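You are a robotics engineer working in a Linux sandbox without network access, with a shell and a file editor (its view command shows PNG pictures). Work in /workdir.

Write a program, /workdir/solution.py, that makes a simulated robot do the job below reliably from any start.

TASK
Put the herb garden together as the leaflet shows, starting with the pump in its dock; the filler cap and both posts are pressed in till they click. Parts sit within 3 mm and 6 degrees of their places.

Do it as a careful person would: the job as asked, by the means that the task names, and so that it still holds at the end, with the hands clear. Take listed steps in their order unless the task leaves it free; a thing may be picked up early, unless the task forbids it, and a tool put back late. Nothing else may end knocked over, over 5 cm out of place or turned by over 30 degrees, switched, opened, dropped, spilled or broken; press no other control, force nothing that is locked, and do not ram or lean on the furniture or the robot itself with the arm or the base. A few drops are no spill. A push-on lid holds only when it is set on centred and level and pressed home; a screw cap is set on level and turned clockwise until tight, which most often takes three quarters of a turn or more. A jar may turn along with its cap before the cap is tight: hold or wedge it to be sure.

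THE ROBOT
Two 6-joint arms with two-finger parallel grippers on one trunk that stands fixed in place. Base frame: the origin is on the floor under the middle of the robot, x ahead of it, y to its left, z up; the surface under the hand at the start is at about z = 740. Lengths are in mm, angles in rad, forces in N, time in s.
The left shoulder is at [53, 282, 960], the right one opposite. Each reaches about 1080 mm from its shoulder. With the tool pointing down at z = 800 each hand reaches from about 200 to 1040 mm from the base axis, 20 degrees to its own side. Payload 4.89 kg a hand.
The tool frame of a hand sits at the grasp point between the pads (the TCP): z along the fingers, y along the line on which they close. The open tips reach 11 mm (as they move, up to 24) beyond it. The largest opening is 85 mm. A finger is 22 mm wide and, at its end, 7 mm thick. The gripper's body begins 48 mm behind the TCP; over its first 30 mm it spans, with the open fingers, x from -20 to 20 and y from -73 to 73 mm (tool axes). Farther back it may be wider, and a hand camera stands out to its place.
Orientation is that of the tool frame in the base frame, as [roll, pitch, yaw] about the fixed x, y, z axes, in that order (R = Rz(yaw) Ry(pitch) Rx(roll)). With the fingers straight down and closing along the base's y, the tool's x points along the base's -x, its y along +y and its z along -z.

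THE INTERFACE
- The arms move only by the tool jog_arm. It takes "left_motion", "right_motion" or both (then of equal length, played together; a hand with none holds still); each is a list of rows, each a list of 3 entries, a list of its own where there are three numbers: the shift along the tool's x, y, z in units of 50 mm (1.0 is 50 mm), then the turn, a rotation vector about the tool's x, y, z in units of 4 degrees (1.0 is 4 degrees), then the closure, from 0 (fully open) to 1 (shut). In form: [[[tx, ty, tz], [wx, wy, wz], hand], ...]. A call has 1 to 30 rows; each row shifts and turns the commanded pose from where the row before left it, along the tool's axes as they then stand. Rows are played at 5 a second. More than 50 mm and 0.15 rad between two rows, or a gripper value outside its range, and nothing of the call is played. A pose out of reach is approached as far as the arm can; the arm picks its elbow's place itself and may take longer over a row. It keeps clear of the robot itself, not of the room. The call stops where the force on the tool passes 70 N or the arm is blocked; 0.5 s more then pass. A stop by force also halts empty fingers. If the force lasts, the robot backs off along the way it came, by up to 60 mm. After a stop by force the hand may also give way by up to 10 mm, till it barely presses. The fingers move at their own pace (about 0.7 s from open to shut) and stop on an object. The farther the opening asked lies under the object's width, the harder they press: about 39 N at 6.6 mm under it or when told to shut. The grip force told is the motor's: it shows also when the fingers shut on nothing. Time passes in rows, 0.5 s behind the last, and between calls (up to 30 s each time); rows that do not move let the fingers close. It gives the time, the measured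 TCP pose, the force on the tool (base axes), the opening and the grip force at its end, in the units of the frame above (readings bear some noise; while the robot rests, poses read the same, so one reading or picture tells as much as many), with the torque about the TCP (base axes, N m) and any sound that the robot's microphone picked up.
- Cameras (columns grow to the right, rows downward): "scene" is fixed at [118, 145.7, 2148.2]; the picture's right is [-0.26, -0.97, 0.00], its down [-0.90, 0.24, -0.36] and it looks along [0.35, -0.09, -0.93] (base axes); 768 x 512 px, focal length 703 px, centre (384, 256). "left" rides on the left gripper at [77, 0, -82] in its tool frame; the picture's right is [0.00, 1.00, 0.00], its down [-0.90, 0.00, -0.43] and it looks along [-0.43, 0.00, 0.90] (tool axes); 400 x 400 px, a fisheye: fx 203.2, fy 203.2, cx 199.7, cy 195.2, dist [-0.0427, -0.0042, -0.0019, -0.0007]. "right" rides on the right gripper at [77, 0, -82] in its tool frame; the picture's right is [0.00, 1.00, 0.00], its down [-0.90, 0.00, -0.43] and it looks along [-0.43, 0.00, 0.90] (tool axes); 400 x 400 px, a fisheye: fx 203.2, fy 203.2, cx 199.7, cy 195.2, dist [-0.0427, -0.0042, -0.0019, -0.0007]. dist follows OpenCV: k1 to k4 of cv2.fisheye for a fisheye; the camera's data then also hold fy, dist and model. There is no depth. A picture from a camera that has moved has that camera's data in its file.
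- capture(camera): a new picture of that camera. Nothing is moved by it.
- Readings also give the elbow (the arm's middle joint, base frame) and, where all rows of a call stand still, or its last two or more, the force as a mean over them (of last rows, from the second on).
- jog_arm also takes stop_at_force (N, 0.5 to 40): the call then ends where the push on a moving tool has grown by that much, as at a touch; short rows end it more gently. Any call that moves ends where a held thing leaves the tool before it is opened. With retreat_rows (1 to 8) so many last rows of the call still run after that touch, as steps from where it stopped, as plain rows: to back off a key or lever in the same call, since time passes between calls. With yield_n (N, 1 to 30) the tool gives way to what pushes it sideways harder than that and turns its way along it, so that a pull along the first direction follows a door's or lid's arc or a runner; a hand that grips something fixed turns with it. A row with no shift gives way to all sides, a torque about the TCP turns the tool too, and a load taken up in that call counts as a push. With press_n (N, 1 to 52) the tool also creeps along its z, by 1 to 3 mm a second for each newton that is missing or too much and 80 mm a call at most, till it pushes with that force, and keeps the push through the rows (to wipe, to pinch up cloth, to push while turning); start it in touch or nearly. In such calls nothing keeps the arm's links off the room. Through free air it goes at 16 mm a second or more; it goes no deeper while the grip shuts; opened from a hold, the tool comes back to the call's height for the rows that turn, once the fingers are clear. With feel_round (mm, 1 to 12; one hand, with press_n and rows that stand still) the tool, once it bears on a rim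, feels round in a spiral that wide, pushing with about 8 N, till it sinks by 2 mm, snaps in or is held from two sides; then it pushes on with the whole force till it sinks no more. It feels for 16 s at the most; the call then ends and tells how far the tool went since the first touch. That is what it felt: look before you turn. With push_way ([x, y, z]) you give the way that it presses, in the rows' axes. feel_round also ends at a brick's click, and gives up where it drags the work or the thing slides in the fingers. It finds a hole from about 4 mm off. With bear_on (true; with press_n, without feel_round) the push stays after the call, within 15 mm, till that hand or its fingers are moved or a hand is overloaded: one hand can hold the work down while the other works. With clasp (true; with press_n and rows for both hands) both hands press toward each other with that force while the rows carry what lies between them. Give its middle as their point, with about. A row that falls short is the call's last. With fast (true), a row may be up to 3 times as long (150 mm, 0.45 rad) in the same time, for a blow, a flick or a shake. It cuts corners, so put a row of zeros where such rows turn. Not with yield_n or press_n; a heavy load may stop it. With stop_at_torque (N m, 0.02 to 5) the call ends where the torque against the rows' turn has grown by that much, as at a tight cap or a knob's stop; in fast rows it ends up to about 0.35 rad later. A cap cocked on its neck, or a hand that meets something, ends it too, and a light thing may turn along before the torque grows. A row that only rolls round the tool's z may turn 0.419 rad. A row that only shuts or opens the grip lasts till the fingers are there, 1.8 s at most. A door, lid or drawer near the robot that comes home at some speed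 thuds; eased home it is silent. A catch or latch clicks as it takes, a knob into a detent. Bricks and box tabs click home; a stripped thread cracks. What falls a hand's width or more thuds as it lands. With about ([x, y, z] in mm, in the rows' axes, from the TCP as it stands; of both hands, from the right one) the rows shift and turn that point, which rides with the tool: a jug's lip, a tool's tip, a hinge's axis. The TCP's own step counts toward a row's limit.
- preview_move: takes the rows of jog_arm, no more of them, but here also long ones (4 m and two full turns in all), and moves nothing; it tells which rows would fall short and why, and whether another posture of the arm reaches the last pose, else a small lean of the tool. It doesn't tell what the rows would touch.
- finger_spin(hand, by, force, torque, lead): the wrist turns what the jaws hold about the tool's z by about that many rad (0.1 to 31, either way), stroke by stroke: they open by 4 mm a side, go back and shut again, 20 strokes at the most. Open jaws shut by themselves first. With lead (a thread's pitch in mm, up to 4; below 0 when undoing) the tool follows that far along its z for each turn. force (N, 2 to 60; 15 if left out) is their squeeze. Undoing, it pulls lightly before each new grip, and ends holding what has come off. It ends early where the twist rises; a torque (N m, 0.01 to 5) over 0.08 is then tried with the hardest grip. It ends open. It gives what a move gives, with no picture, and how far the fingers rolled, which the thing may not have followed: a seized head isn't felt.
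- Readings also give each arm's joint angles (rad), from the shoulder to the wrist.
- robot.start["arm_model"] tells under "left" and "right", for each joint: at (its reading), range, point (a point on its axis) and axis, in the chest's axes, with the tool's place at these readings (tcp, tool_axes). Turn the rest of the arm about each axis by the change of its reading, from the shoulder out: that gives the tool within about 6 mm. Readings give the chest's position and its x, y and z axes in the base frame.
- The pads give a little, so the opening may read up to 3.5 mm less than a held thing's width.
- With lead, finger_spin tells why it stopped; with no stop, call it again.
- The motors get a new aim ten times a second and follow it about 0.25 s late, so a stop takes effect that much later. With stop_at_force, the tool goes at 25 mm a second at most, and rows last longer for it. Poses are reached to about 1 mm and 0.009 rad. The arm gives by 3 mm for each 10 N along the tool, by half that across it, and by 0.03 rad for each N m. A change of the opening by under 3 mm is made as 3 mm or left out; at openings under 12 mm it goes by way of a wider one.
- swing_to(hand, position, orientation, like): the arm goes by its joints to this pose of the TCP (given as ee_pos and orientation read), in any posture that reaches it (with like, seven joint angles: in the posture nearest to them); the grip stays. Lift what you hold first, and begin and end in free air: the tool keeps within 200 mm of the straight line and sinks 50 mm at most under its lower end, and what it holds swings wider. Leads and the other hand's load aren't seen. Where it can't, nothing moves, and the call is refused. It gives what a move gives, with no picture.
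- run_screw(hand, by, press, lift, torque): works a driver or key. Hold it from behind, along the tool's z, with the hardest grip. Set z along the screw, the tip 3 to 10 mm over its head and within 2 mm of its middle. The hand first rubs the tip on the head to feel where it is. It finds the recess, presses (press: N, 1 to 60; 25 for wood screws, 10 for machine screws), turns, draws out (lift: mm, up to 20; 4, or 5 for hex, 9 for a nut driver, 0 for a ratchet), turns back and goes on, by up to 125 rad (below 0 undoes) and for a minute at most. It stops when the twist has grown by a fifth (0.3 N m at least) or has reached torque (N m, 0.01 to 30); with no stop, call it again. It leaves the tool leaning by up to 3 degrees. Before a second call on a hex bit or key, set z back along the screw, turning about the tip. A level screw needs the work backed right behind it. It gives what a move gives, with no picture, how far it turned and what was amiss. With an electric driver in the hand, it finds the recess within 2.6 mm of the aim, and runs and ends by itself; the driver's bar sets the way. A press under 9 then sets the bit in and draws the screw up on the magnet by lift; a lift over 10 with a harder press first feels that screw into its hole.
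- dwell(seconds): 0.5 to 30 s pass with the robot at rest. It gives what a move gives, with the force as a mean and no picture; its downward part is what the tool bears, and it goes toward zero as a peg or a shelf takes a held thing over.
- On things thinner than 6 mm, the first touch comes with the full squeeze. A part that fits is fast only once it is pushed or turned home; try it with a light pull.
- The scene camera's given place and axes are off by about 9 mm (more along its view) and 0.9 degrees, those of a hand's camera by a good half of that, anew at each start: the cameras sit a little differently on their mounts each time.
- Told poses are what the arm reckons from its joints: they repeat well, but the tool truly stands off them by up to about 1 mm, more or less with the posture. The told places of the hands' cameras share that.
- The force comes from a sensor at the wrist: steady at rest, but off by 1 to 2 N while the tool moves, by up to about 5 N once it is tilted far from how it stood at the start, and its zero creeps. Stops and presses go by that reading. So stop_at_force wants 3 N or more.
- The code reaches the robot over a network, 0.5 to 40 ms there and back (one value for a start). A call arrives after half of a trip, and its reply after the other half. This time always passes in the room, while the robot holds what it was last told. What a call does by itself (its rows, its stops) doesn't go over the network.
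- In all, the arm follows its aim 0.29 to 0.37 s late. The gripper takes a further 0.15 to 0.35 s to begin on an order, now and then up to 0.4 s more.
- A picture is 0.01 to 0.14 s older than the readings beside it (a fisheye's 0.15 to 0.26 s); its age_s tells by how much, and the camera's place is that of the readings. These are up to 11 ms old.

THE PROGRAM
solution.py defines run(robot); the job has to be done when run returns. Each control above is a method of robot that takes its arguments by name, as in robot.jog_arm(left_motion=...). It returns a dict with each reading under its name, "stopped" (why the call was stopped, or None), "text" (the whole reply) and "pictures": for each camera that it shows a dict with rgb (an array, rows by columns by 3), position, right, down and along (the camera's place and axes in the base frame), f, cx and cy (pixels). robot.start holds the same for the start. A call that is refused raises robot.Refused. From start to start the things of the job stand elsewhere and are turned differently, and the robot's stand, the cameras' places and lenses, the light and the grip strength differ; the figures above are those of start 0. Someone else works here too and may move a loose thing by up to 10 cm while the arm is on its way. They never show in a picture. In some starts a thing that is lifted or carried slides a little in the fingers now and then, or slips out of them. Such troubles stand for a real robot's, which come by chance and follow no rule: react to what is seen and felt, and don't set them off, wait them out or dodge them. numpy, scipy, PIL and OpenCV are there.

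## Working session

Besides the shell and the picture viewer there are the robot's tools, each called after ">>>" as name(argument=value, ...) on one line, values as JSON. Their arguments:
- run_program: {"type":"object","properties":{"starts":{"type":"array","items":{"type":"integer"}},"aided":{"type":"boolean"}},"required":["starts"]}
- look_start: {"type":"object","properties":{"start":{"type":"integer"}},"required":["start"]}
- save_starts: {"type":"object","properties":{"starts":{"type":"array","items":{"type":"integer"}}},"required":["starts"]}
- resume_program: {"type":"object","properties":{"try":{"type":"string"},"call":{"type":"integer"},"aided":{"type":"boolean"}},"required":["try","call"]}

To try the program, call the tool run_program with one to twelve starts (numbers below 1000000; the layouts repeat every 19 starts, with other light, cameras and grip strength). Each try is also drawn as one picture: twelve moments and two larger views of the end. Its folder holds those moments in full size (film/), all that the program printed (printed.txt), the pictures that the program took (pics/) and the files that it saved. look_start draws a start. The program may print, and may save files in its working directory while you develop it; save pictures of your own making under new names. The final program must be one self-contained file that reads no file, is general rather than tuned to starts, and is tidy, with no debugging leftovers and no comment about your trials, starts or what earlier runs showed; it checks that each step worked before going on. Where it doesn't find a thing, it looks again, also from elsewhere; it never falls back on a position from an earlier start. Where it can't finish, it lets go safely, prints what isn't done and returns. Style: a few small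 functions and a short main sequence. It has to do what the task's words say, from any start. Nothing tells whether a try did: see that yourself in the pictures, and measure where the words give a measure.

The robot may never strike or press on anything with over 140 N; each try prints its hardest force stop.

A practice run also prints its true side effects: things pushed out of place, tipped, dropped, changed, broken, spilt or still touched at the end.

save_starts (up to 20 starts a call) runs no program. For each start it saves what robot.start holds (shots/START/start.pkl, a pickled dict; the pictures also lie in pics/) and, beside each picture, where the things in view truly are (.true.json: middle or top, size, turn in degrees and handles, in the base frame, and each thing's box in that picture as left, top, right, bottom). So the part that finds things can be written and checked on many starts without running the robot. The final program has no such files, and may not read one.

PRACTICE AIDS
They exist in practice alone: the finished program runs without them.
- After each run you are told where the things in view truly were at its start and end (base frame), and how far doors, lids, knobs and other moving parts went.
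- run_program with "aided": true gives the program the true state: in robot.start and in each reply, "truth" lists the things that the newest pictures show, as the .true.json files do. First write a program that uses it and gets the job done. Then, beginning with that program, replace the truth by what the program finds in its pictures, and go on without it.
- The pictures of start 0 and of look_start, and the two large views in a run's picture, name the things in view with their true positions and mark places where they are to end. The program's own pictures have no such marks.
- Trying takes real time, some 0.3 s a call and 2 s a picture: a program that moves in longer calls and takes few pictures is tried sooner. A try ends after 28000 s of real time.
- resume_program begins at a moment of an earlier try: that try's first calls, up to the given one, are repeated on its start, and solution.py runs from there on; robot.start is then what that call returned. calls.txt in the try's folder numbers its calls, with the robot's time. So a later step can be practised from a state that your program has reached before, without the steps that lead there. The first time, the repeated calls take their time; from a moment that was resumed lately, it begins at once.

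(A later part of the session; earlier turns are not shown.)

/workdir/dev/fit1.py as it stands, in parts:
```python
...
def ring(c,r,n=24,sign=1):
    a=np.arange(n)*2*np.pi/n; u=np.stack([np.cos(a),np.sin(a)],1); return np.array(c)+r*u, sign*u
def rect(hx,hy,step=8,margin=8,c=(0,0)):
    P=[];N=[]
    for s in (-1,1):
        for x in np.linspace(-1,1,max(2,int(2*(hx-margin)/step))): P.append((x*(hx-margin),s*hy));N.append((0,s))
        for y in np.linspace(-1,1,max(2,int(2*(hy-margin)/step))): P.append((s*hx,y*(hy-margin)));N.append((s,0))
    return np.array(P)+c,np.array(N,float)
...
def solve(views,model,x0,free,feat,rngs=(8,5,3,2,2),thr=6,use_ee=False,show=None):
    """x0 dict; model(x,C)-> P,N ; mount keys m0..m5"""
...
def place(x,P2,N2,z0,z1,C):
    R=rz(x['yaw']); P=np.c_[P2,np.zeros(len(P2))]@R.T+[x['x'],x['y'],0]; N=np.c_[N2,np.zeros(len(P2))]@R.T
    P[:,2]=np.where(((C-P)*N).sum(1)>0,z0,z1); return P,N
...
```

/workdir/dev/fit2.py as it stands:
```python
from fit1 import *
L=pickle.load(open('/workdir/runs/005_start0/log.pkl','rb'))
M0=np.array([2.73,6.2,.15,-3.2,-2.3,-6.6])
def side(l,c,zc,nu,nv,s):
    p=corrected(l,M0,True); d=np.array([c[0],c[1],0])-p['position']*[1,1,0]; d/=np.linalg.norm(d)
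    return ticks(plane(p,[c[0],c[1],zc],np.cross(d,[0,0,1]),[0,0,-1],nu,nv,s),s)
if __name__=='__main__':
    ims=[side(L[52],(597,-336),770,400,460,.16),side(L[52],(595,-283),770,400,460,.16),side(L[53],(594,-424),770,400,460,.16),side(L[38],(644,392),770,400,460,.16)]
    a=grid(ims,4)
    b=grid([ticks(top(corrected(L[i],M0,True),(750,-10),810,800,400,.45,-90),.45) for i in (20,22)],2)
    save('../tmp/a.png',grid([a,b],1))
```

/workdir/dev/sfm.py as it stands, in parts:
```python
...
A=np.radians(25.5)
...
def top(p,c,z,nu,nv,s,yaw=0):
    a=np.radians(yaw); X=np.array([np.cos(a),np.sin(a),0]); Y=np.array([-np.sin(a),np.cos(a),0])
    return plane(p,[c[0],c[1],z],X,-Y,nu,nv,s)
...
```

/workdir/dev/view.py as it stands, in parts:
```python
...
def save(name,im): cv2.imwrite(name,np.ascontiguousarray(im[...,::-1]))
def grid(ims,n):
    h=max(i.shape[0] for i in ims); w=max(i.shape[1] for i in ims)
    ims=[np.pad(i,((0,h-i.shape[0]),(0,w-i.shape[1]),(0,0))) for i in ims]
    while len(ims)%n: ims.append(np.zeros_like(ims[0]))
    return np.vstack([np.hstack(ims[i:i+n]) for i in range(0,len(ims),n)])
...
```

View /workdir/tmp/a.png

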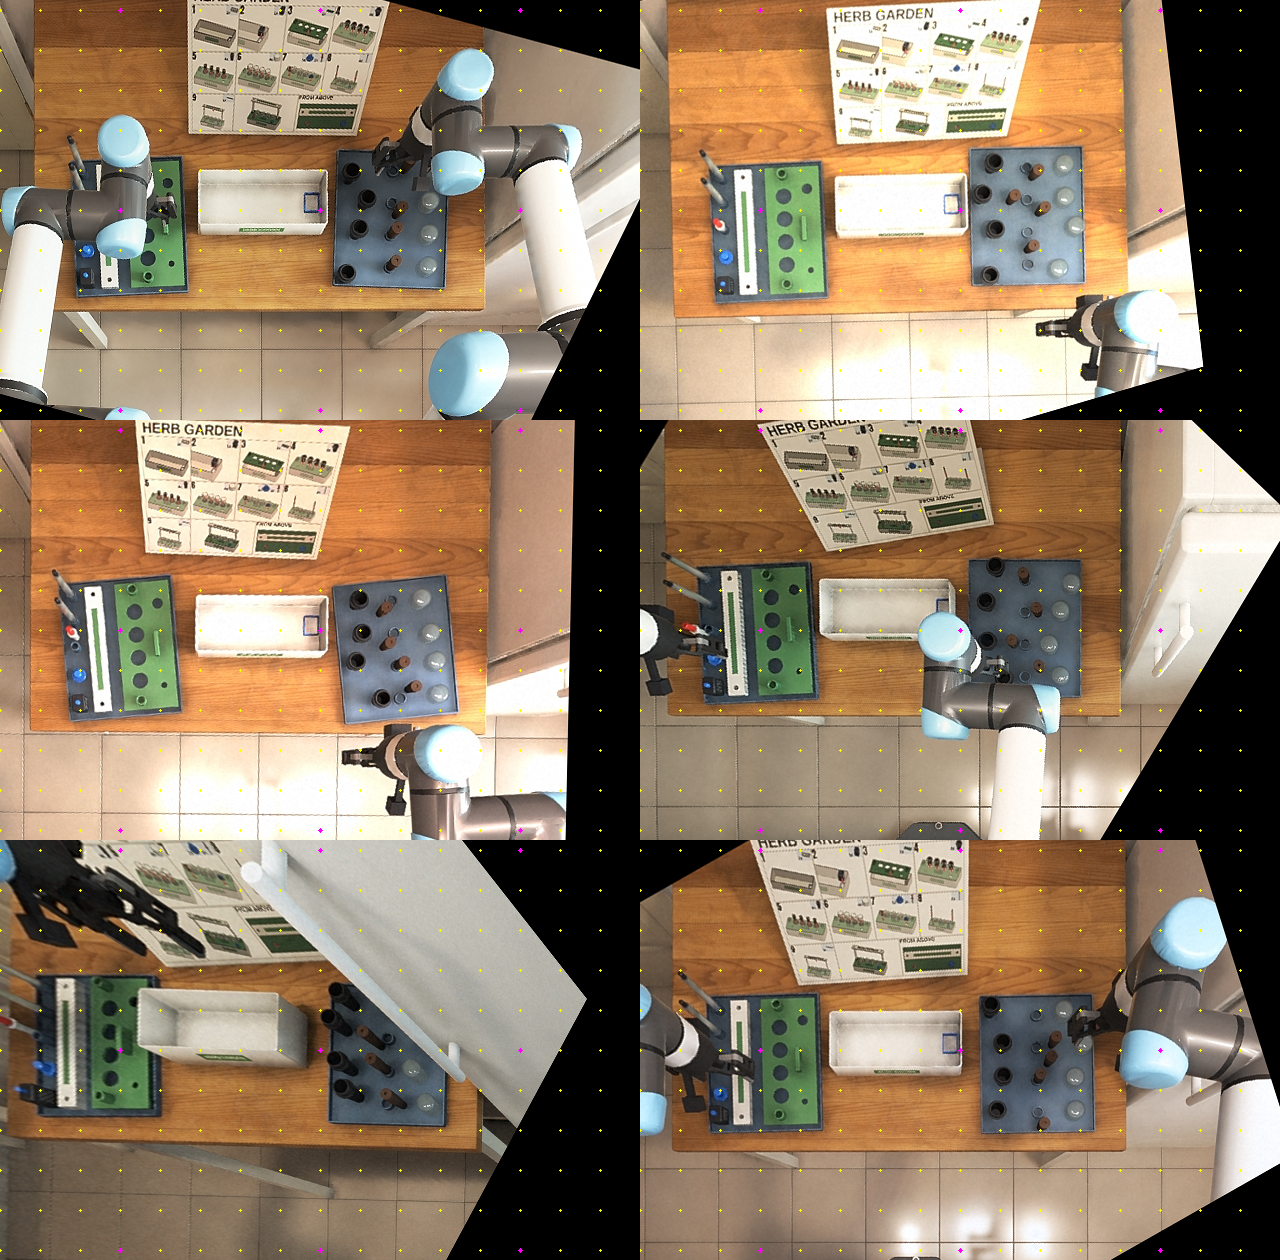

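```bash
cd /workdir
cd dev; cat > col.py <<'EOF'
from fit1 import *
tk=pickle.load(open('tanks.pkl','rb'))
rows=[]
for s in range(19):
    d=pickle.load(open(f'../shots/{s}/start.pkl','rb'))
    T=json.load(open(f'../shots/{s}/pics/000_scene.true.json'))['things']
    b=np.mean([t['centre'] for t in T if t['name']=='peat pellet'],0); dk=[t for t in T if t['name']=='light bar'][0]['centre']
    rows.append(top(d['pictures']['right'],b[:2],760,190,190,2,-90)); rows.append(top(d['pictures']['left'],(dk[0],dk[1]-60),760,190,190,2,-90))
save('../tmp/a.png',grid(rows,8))
EOF
python3 col.py; cat > fit3.py <<'EOF'
from fit2 import *
Z={'m%d'%i:M0[i] for i in range(6)}
def tank(x,C):
    P,N=rect(x['hx'],x['hy'],8,12); A,B=place(x,P,N,740,x['z'],C)
    A[A[:,2]==740]-=B[A[:,2]==740]*x['taper']
    return A,B
x0=dict(x=743,y=-11,yaw=-90,hx=153,hy=64,z=810,taper=0,bias=0,**Z)
L6=pickle.load(open('/workdir/runs/006_start0/log.pkl','rb')); L4=pickle.load(open('/workdir/runs/004_start0/log.pkl','rb'))
V=L[19:25]+[L6[11],L4[2],L4[3]]
x=solve(V,tank,x0,['x','y','yaw','hx','hy','z','taper'],lambda im:im[...,2],use_ee=True)
def dock(x,C):
    S=[rect(x['ox'],x['oy'],4,4),rect(x['ix'],x['iy'],4,4)]
    return place(x,np.vstack([S[0][0],S[1][0]]),np.vstack([S[0][1],-S[1][1]]),x['z0'],x['z'],C)
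d0=dict(x=x['x'],y=x['y']-125,yaw=0,ox=24,oy=19,ix=21,iy=16,z0=743,z=750,**Z)
d=solve(V,dock,d0,['x','y','yaw','ox','oy','ix','iy','z0','z'],lambda im:im[...,2]*.3-im[...,0],use_ee=True,rngs=(5,4,3,2,2))
def sock(x,C):
    S=[ring((k*x['sx'],x['sy']),x['sr'],16,-1) for k in (-1,1)]
    return place(x,np.vstack([s[0] for s in S]),np.vstack([s[1] for s in S]),x['z'],x['z'],C)
solve(L[3:15],sock,dict(x=701.85,y=248.9,yaw=2.57,sx=134,sy=22,sr=8.5,z=770,**Z),['sx','sy','sr','z'],lambda im:im[...,1],use_ee=True,rngs=(3,2,2))
def bar(x,C):
    S=[ring((k*x['sx'],0),x['sr'],12,-1) for k in (-1,1)]
    a=place(x,np.vstack([s[0] for s in S]),np.vstack([s[1] for s in S]),760,760,C); b=place(x,*rect(152,20,8,5),744,760,C); c=place(x,*rect(x['gx'],x['gy'],8,3),760,760,C)
    return np.vstack([a[0],b[0],c[0]]),np.vstack([a[1],b[1],-c[1]])
solve(L[3:15]+L6[:2]+L6[3:5]+L6[6:8],bar,dict(x=697,y=367,yaw=2.6,sx=134,sr=5,gx=100,gy=7,**Z),['x','y','yaw','sx','sr','gx','gy'],lambda im:im[...,0],use_ee=True,rngs=(3,3,2,2))
EOF
python3 fit3.py
```

```text
Traceback (most recent call last):
  File "/workdir/dev/fit3.py", line 10, in <module>
    x=solve(V,tank,x0,['x','y','yaw','hx','hy','z','taper'],lambda im:im[...,2],use_ee=True)
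  File "/workdir/dev/fit1.py", line 41, in solve
    s=least_squares(res,[x[k] for k in free],loss='cauchy',f_scale=.15*rng); x.update(zip(free,s.x)); rr=res(s.x,True); free=fr
  File "/workdir/dev/fit1.py", line 37, in res
    r.append((((project(corrected(l,M(y),use_ee),model(y,C)[0])-q)*n).sum(1)+y.get('bias',0))[ok])
                ~~~~~~~~~~~~~~~~~~~~~~~~~~~~~~~~~~~~~~~~~~~~~~~^~
ValueError: operands could not be broadcast together with shapes (100,2) (96,2) 
```

View /workdir/tmp/a.png

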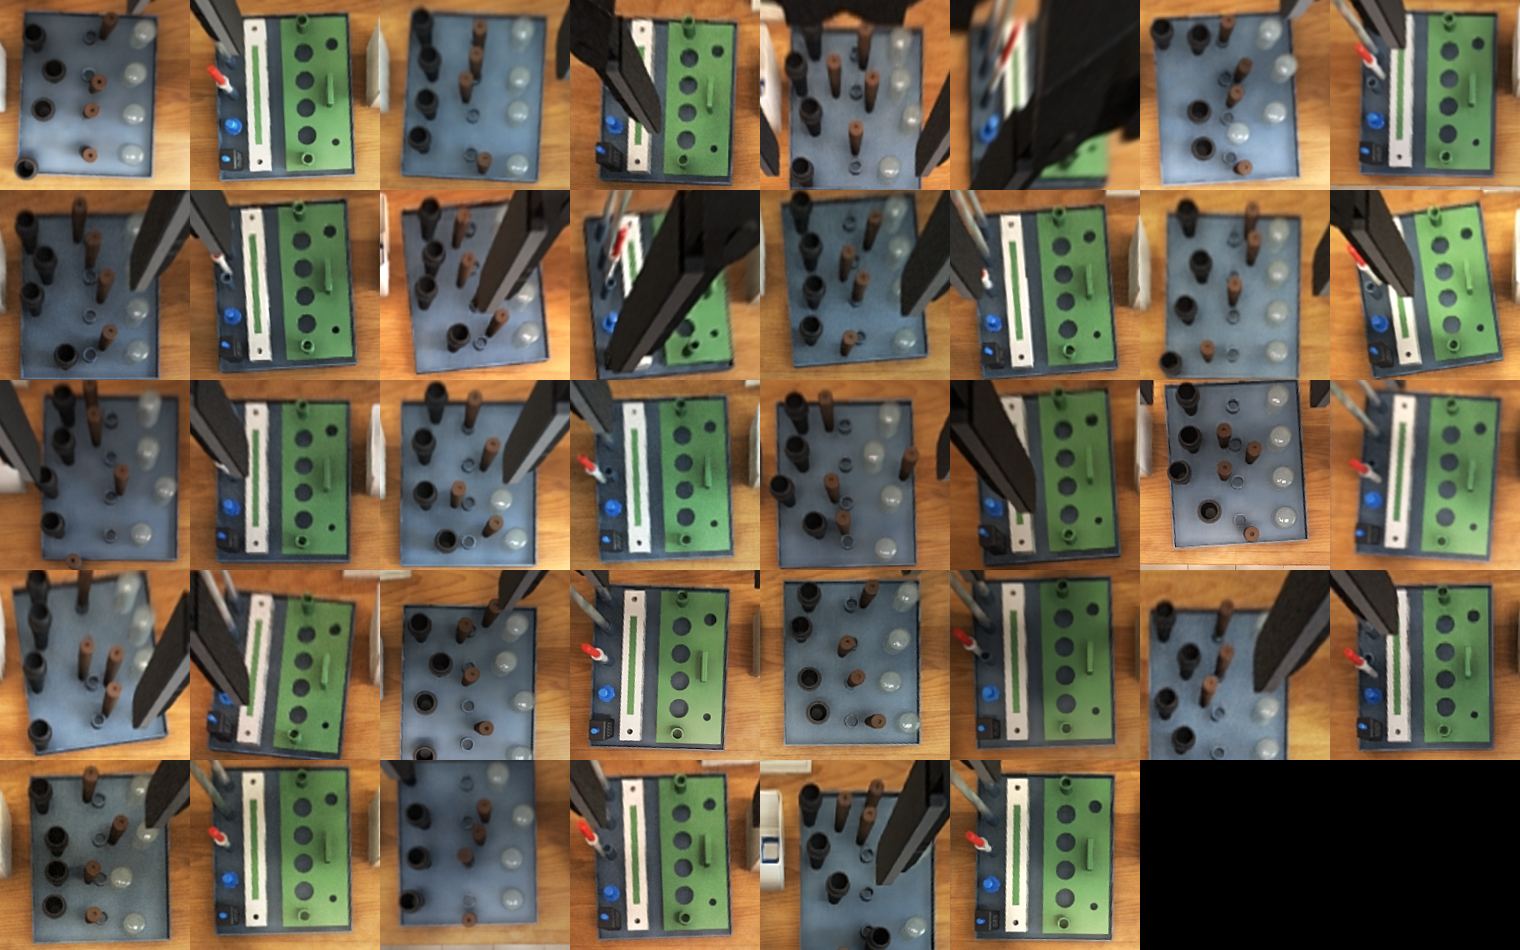

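```bash
cd /workdir && ls dev runs shots | head -100 && cat dev/base0.py
```

```text
dev:
base0.py
col.py
e1.py
e2.py
e3.py
e4.py
fit1.py
fit2.py
fit3.py
room.py
sfm.py
tanks.pkl
tanks.py
v3.py
view.py

runs:
002_start3
003_start0
004_start0
005_start0
006_start0
007_start0
007_start11
007_start13
007_start14
007_start16
007_start3
007_start4
007_start9

shots:
0
1
10
11
12
13
14
15
16
17
18
2
3
4
5
6
7
8
9
import numpy as np, pickle, time, os
from scipy.spatial.transform import Rotation as Rot

def down(yaw=0.0, pitch=0.0, roll=0.0):
    """yaw deg about base z; pitch>0 tips the fingers toward tool -x (forward)"""
    return (Rot.from_euler('z', yaw, degrees=True)*Rot.from_euler('y', -pitch, degrees=True)*Rot.from_euler('x', roll, degrees=True)).as_matrix() @ np.diag([-1.,1,-1])

class Arm:
    def __init__(s, robot, side):
        s.robot=robot; s.side=side; s.grip=0.0; s.take(robot.start); s.log=[]
        s.grip=max(0,1-s.width/85)
    def take(s, r):
        s.r=r
        s.p=np.array(r[s.side+'_ee_pos'],float); s.R=Rot.from_euler('xyz', r[s.side+'_orientation']).as_matrix()
        s.width=r[s.side+'_grip_width']; s.F=np.array(r[s.side+'_force'])
    def rows(s, p, R, step=40, turn=0.12):
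        rv=Rot.from_matrix(s.R.T@R).as_rotvec()
        n=int(max(1,np.ceil(np.linalg.norm(p-s.p)/step),np.ceil(np.linalg.norm(rv)/turn)))
        out=[]
        for i in range(n):
            Ri=s.R@Rot.from_rotvec(rv*i/n).as_matrix()
            out.append([list(Ri.T@(p-s.p)/n/50), list(np.degrees(rv/n)/4), s.grip])
        return out
    def jog(s, rows, **k):
        for i in range(0,len(rows),30):
            r=s.robot.jog_arm(**{s.side+'_motion':rows[i:i+30]},**k); s.take(r)
            if r['stopped']: print('stopped',r['stopped']); break
        return r
    def move(s,p,R=None,step=40,**k):
        R=s.R if R is None else R
        p=np.array(p,float)
        r=s.jog(s.rows(p,R,step),**k)
        print(s.side,'move',np.round(p,1),'err',np.round(s.p-p,1),np.round(np.degrees(Rot.from_matrix(s.R@R.T).as_rotvec()),2),'F',s.F,'w',s.width,'t',r['t'],list(r['pictures']))
        return r
    def setgrip(s,w):
        s.grip=float(np.clip(1-w/85,0,1))
        r=s.jog([[[0,0,0],[0,0,0],s.grip]])
        print(s.side,'grip',w,'->',s.width,r[s.side+'_grasp_force'],s.p,s.F)
        return r
    def snap(s,name=''):
        r=s.robot.capture(camera=s.side)
        pic=r['pictures'][s.side]
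        s.log.append(dict(name=name,pic=pic,p=s.p,R=s.R,truth=r.get('truth')))
        return pic
```

```bash
cd /workdir && cat dev/view.py dev/sfm.py dev/fit1.py dev/fit2.py dev/fit3.py
```

```text
import numpy as np, cv2, pickle, json
def project(pic,P):
    P=np.asarray(P,float); d=P-np.asarray(pic['position'])
    x=d@np.asarray(pic['right']); y=d@np.asarray(pic['down']); z=d@np.asarray(pic['along'])
    if 'dist' not in pic: return np.stack([pic['cx']+pic['f']*x/z,pic['cy']+pic['f']*y/z],-1)
    r=np.hypot(x,y)+1e-9; t=np.arctan2(r,z); k=pic['dist']
    td=t*(1+k[0]*t**2+k[1]*t**4+k[2]*t**6+k[3]*t**8)
    return np.stack([pic['cx']+pic['f']*td*x/r,pic['cy']+pic['fy']*td*y/r],-1)
def plane(pic,o,u,v,nu,nv,s):
    a=(np.arange(nu)-nu/2+.5)*s; b=(np.arange(nv)-nv/2+.5)*s
    P=np.array(o,float)+a[None,:,None]*np.array(u,float)+b[:,None,None]*np.array(v,float)
    m=project(pic,P).astype(np.float32)
    return cv2.remap(pic['rgb'],m[...,0],m[...,1],cv2.INTER_CUBIC)
def save(name,im): cv2.imwrite(name,np.ascontiguousarray(im[...,::-1]))
def grid(ims,n):
    h=max(i.shape[0] for i in ims); w=max(i.shape[1] for i in ims)
    ims=[np.pad(i,((0,h-i.shape[0]),(0,w-i.shape[1]),(0,0))) for i in ims]
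    while len(ims)%n: ims.append(np.zeros_like(ims[0]))
    return np.vstack([np.hstack(ims[i:i+n]) for i in range(0,len(ims),n)])
def up(im,k): return cv2.resize(im,None,fx=k,fy=k,interpolation=cv2.INTER_CUBIC)
import sys; sys.path.insert(0,'/workdir/dev')
from view import *
from scipy.spatial.transform import Rotation as Rot
from scipy.optimize import least_squares
A=np.radians(25.5)
MOUNT=np.array([[0,1,0],[-np.cos(A),0,-np.sin(A)],[-np.sin(A),0,np.cos(A)]]).T
def corrected(l,m,use_ee=False):
    p=dict(l['pic']); C=np.array([p['right'],p['down'],p['along']]).T
    u,_,vt=np.linalg.svd(C); C=u@vt; c=p['position']
    if use_ee: C=l['R']@MOUNT; c=l['p']+l['R']@[77,0,-82]
    p['position']=c+C@MOUNT.T@m[:3]
    C=C@Rot.from_rotvec(np.array(m[3:6])/1000).as_matrix()
    p['right'],p['down'],p['along']=C.T
    return p
def rays(p,uv):
    x=(uv[...,0]-p['cx'])/p['f']; y=(uv[...,1]-p['cy'])/p['fy']; td=np.hypot(x,y)+1e-12; t=td.copy(); k=p['dist']
    for _ in range(8): t=td/(1+k[0]*t**2+k[1]*t**4+k[2]*t**6+k[3]*t**8)
    return (np.sin(t)*x/td)[...,None]*p['right']+(np.sin(t)*y/td)[...,None]*p['down']+np.cos(t)[...,None]*p['along']
def top(p,c,z,nu,nv,s,yaw=0):
    a=np.radians(yaw); X=np.array([np.cos(a),np.sin(a),0]); Y=np.array([-np.sin(a),np.cos(a),0])
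    return plane(p,[c[0],c[1],z],X,-Y,nu,nv,s)
def ticks(im,s,step=10):
    im=im.copy(); h,w=im.shape[:2]
    for k in range(-40,41):
        x=int(round(w/2-.5+k*step/s)); y=int(round(h/2-.5+k*step/s)); col=(255,255,0) if k%5 else (255,0,255)
        for j in range(-40,41):
            yy=int(round(h/2-.5+j*step/s))
            if 0<=x<w and 0<=yy<h: cv2.circle(im,(x,yy),1 if (k%5 or j%5) else 2,(255,255,0) if (k%5 or j%5) else (255,0,255),-1)
    return im
from sfm import *
def samp(img,uv):
    uv=uv.astype(np.float32); return cv2.remap(img,uv[...,0],uv[...,1],cv2.INTER_LINEAR,borderMode=cv2.BORDER_REPLICATE)
def ring(c,r,n=24,sign=1):
    a=np.arange(n)*2*np.pi/n; u=np.stack([np.cos(a),np.sin(a)],1); return np.array(c)+r*u, sign*u
def rect(hx,hy,step=8,margin=8,c=(0,0)):
    P=[];N=[]
    for s in (-1,1):
        for x in np.linspace(-1,1,max(2,int(2*(hx-margin)/step))): P.append((x*(hx-margin),s*hy));N.append((0,s))
        for y in np.linspace(-1,1,max(2,int(2*(hy-margin)/step))): P.append((s*hx,y*(hy-margin)));N.append((s,0))
    return np.array(P)+c,np.array(N,float)
def rz(a): return Rot.from_euler('z',a,degrees=True).as_matrix()
def measure(p,P,N,feat,rng,T=None):
    uv=project(p,P); T=np.cross([0,0,1],N) if T is None else T
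    t=project(p,P+T*.5)-uv; n=np.stack([t[:,1],-t[:,0]],1); n/=np.linalg.norm(n,axis=1)[:,None]+1e-9
    n*=np.sign(((project(p,P+N*.5)-uv)*n).sum(1))[:,None]
    s=np.arange(-rng-2,rng+2.01,.25)
    prof=samp(feat,uv[:,None]+n[:,None]*s[None,:,None])
    d=(prof[:,:-8]-prof[:,8:]); d=cv2.GaussianBlur(d,(9,1),2); s=s[4:-4]
    k=np.clip(np.argmax(d,1),1,len(s)-2); i=np.arange(len(k))
    a,b,c=d[i,k-1],d[i,k],d[i,k+1]
    off=s[k]+.25*np.clip(.5*(a-c)/(a-2*b+c-1e-9),-1,1)
    ok=(np.abs(off)<rng)&(np.hypot(*(uv-200).T)<200)&(uv[:,1]<235+0*uv[:,0])
    return uv+n*off[:,None],n,b,ok
def solve(views,model,x0,free,feat,rngs=(8,5,3,2,2),thr=6,use_ee=False,show=None):
    """x0 dict; model(x,C)-> P,N ; mount keys m0..m5"""
    x=dict(x0); F=[feat(l['pic']['rgb'].astype(np.float32)) for l in views]
    M=lambda x:np.array([x['m%d'%i] for i in range(6)])
    for rng in rngs:
        obs=[]
        for l,f in zip(views,F):
            p=corrected(l,M(x),use_ee); P,N=model(x,p['position'])
            q,n,b,ok=measure(p,P,N,f,rng); obs.append((q,n,ok&(b>thr),p['position']))
        def res(v,split=False):
            y=dict(x); y.update(zip(free,v)); r=[]
            for l,(q,n,ok,C) in zip(views,obs):
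                r.append((((project(corrected(l,M(y),use_ee),model(y,C)[0])-q)*n).sum(1)+y.get('bias',0))[ok])
            return r if split else np.concatenate(r)
        use=free if rng<=3 else [k for k in free if k[0]=='m' or k in('x','y','yaw')]
        fr=free; free=use
        s=least_squares(res,[x[k] for k in free],loss='cauchy',f_scale=.15*rng); x.update(zip(free,s.x)); rr=res(s.x,True); free=fr
    J=s.jac; sd=np.sqrt(np.diag(np.linalg.pinv(J.T@J)))*.3
    print({k:(round(x[k],2),round(d,2)) for k,d in zip(free,map(float,sd))}.__repr__().replace('np.float64',''))
    print('per view',[(len(r),round(float(np.median(np.abs(r))),2)) for r in rr if len(r)])
    return x
def overlay(l,x,model,k=2):
    p=corrected(l,np.array([x['m%d'%i] for i in range(6)])); im=up(p['rgb'],k).copy()
    for u in project(p,model(x,p['position'])[0]): cv2.circle(im,tuple(np.round(((u+.5)*k-.5)*16).astype(int)),12,(255,0,255),-1,shift=4)
    return im[::-1,::-1]
def place(x,P2,N2,z0,z1,C):
    R=rz(x['yaw']); P=np.c_[P2,np.zeros(len(P2))]@R.T+[x['x'],x['y'],0]; N=np.c_[N2,np.zeros(len(P2))]@R.T
    P[:,2]=np.where(((C-P)*N).sum(1)>0,z0,z1); return P,N
def deck(x,C):
    S=[ring((k*x['pitch'],x['hy']),x['hr'],24,-1) for k in (-1.5,-.5,.5,1.5)]+[ring((x['fx'],x['fy']),x['fr'],12,-1),ring((x['cx'],x['cy']),x['cr'],16,-1),rect(155,66)]
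    P,N=place(x,np.vstack([s[0] for s in S]),np.vstack([s[1] for s in S]),x['z']-x['th'],x['z'],C)
    return P,N
green=lambda im: im[...,1]-.5*im[...,2]-.5*im[...,0]
if __name__=='__main__':
    L=pickle.load(open('/workdir/runs/005_start0/log.pkl','rb'))
    x0=dict(x=702,y=249,yaw=3,z=756,th=3,pitch=56,hy=18,hr=19.3,fx=-100,fy=-38,fr=7.3,cx=100,cy=-38,cr=12.7,bias=0,**{'m%d'%i:0 for i in range(6)})
    for ee in (False,True):
      for feat in (green,lambda im:im[...,1]-.5*im[...,2]):
        x=solve(L[3:15],deck,x0,list(x0),feat,use_ee=ee)
from fit1 import *
L=pickle.load(open('/workdir/runs/005_start0/log.pkl','rb'))
M0=np.array([2.73,6.2,.15,-3.2,-2.3,-6.6])
def side(l,c,zc,nu,nv,s):
    p=corrected(l,M0,True); d=np.array([c[0],c[1],0])-p['position']*[1,1,0]; d/=np.linalg.norm(d)
    return ticks(plane(p,[c[0],c[1],zc],np.cross(d,[0,0,1]),[0,0,-1],nu,nv,s),s)
if __name__=='__main__':
    ims=[side(L[52],(597,-336),770,400,460,.16),side(L[52],(595,-283),770,400,460,.16),side(L[53],(594,-424),770,400,460,.16),side(L[38],(644,392),770,400,460,.16)]
    a=grid(ims,4)
    b=grid([ticks(top(corrected(L[i],M0,True),(750,-10),810,800,400,.45,-90),.45) for i in (20,22)],2)
    save('../tmp/a.png',grid([a,b],1))
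from fit2 import *
Z={'m%d'%i:M0[i] for i in range(6)}
def tank(x,C):
    P,N=rect(x['hx'],x['hy'],8,12); A,B=place(x,P,N,740,x['z'],C)
    A[A[:,2]==740]-=B[A[:,2]==740]*x['taper']
    return A,B
x0=dict(x=743,y=-11,yaw=-90,hx=153,hy=64,z=810,taper=0,bias=0,**Z)
L6=pickle.load(open('/workdir/runs/006_start0/log.pkl','rb')); L4=pickle.load(open('/workdir/runs/004_start0/log.pkl','rb'))
V=L[19:25]+[L6[11],L4[2],L4[3]]
x=solve(V,tank,x0,['x','y','yaw','hx','hy','z','taper'],lambda im:im[...,2],use_ee=True)
def dock(x,C):
    S=[rect(x['ox'],x['oy'],4,4),rect(x['ix'],x['iy'],4,4)]
    return place(x,np.vstack([S[0][0],S[1][0]]),np.vstack([S[0][1],-S[1][1]]),x['z0'],x['z'],C)
d0=dict(x=x['x'],y=x['y']-125,yaw=0,ox=24,oy=19,ix=21,iy=16,z0=743,z=750,**Z)
d=solve(V,dock,d0,['x','y','yaw','ox','oy','ix','iy','z0','z'],lambda im:im[...,2]*.3-im[...,0],use_ee=True,rngs=(5,4,3,2,2))
def sock(x,C):
    S=[ring((k*x['sx'],x['sy']),x['sr'],16,-1) for k in (-1,1)]
    return place(x,np.vstack([s[0] for s in S]),np.vstack([s[1] for s in S]),x['z'],x['z'],C)
solve(L[3:15],sock,dict(x=701.85,y=248.9,yaw=2.57,sx=134,sy=22,sr=8.5,z=770,**Z),['sx','sy','sr','z'],lambda im:im[...,1],use_ee=True,rngs=(3,2,2))
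def bar(x,C):
    S=[ring((k*x['sx'],0),x['sr'],12,-1) for k in (-1,1)]
    a=place(x,np.vstack([s[0] for s in S]),np.vstack([s[1] for s in S]),760,760,C); b=place(x,*rect(152,20,8,5),744,760,C); c=place(x,*rect(x['gx'],x['gy'],8,3),760,760,C)
    return np.vstack([a[0],b[0],c[0]]),np.vstack([a[1],b[1],-c[1]])
solve(L[3:15]+L6[:2]+L6[3:5]+L6[6:8],bar,dict(x=697,y=367,yaw=2.6,sx=134,sr=5,gx=100,gy=7,**Z),['x','y','yaw','sx','sr','gx','gy'],lambda im:im[...,0],use_ee=True,rngs=(3,3,2,2))
```

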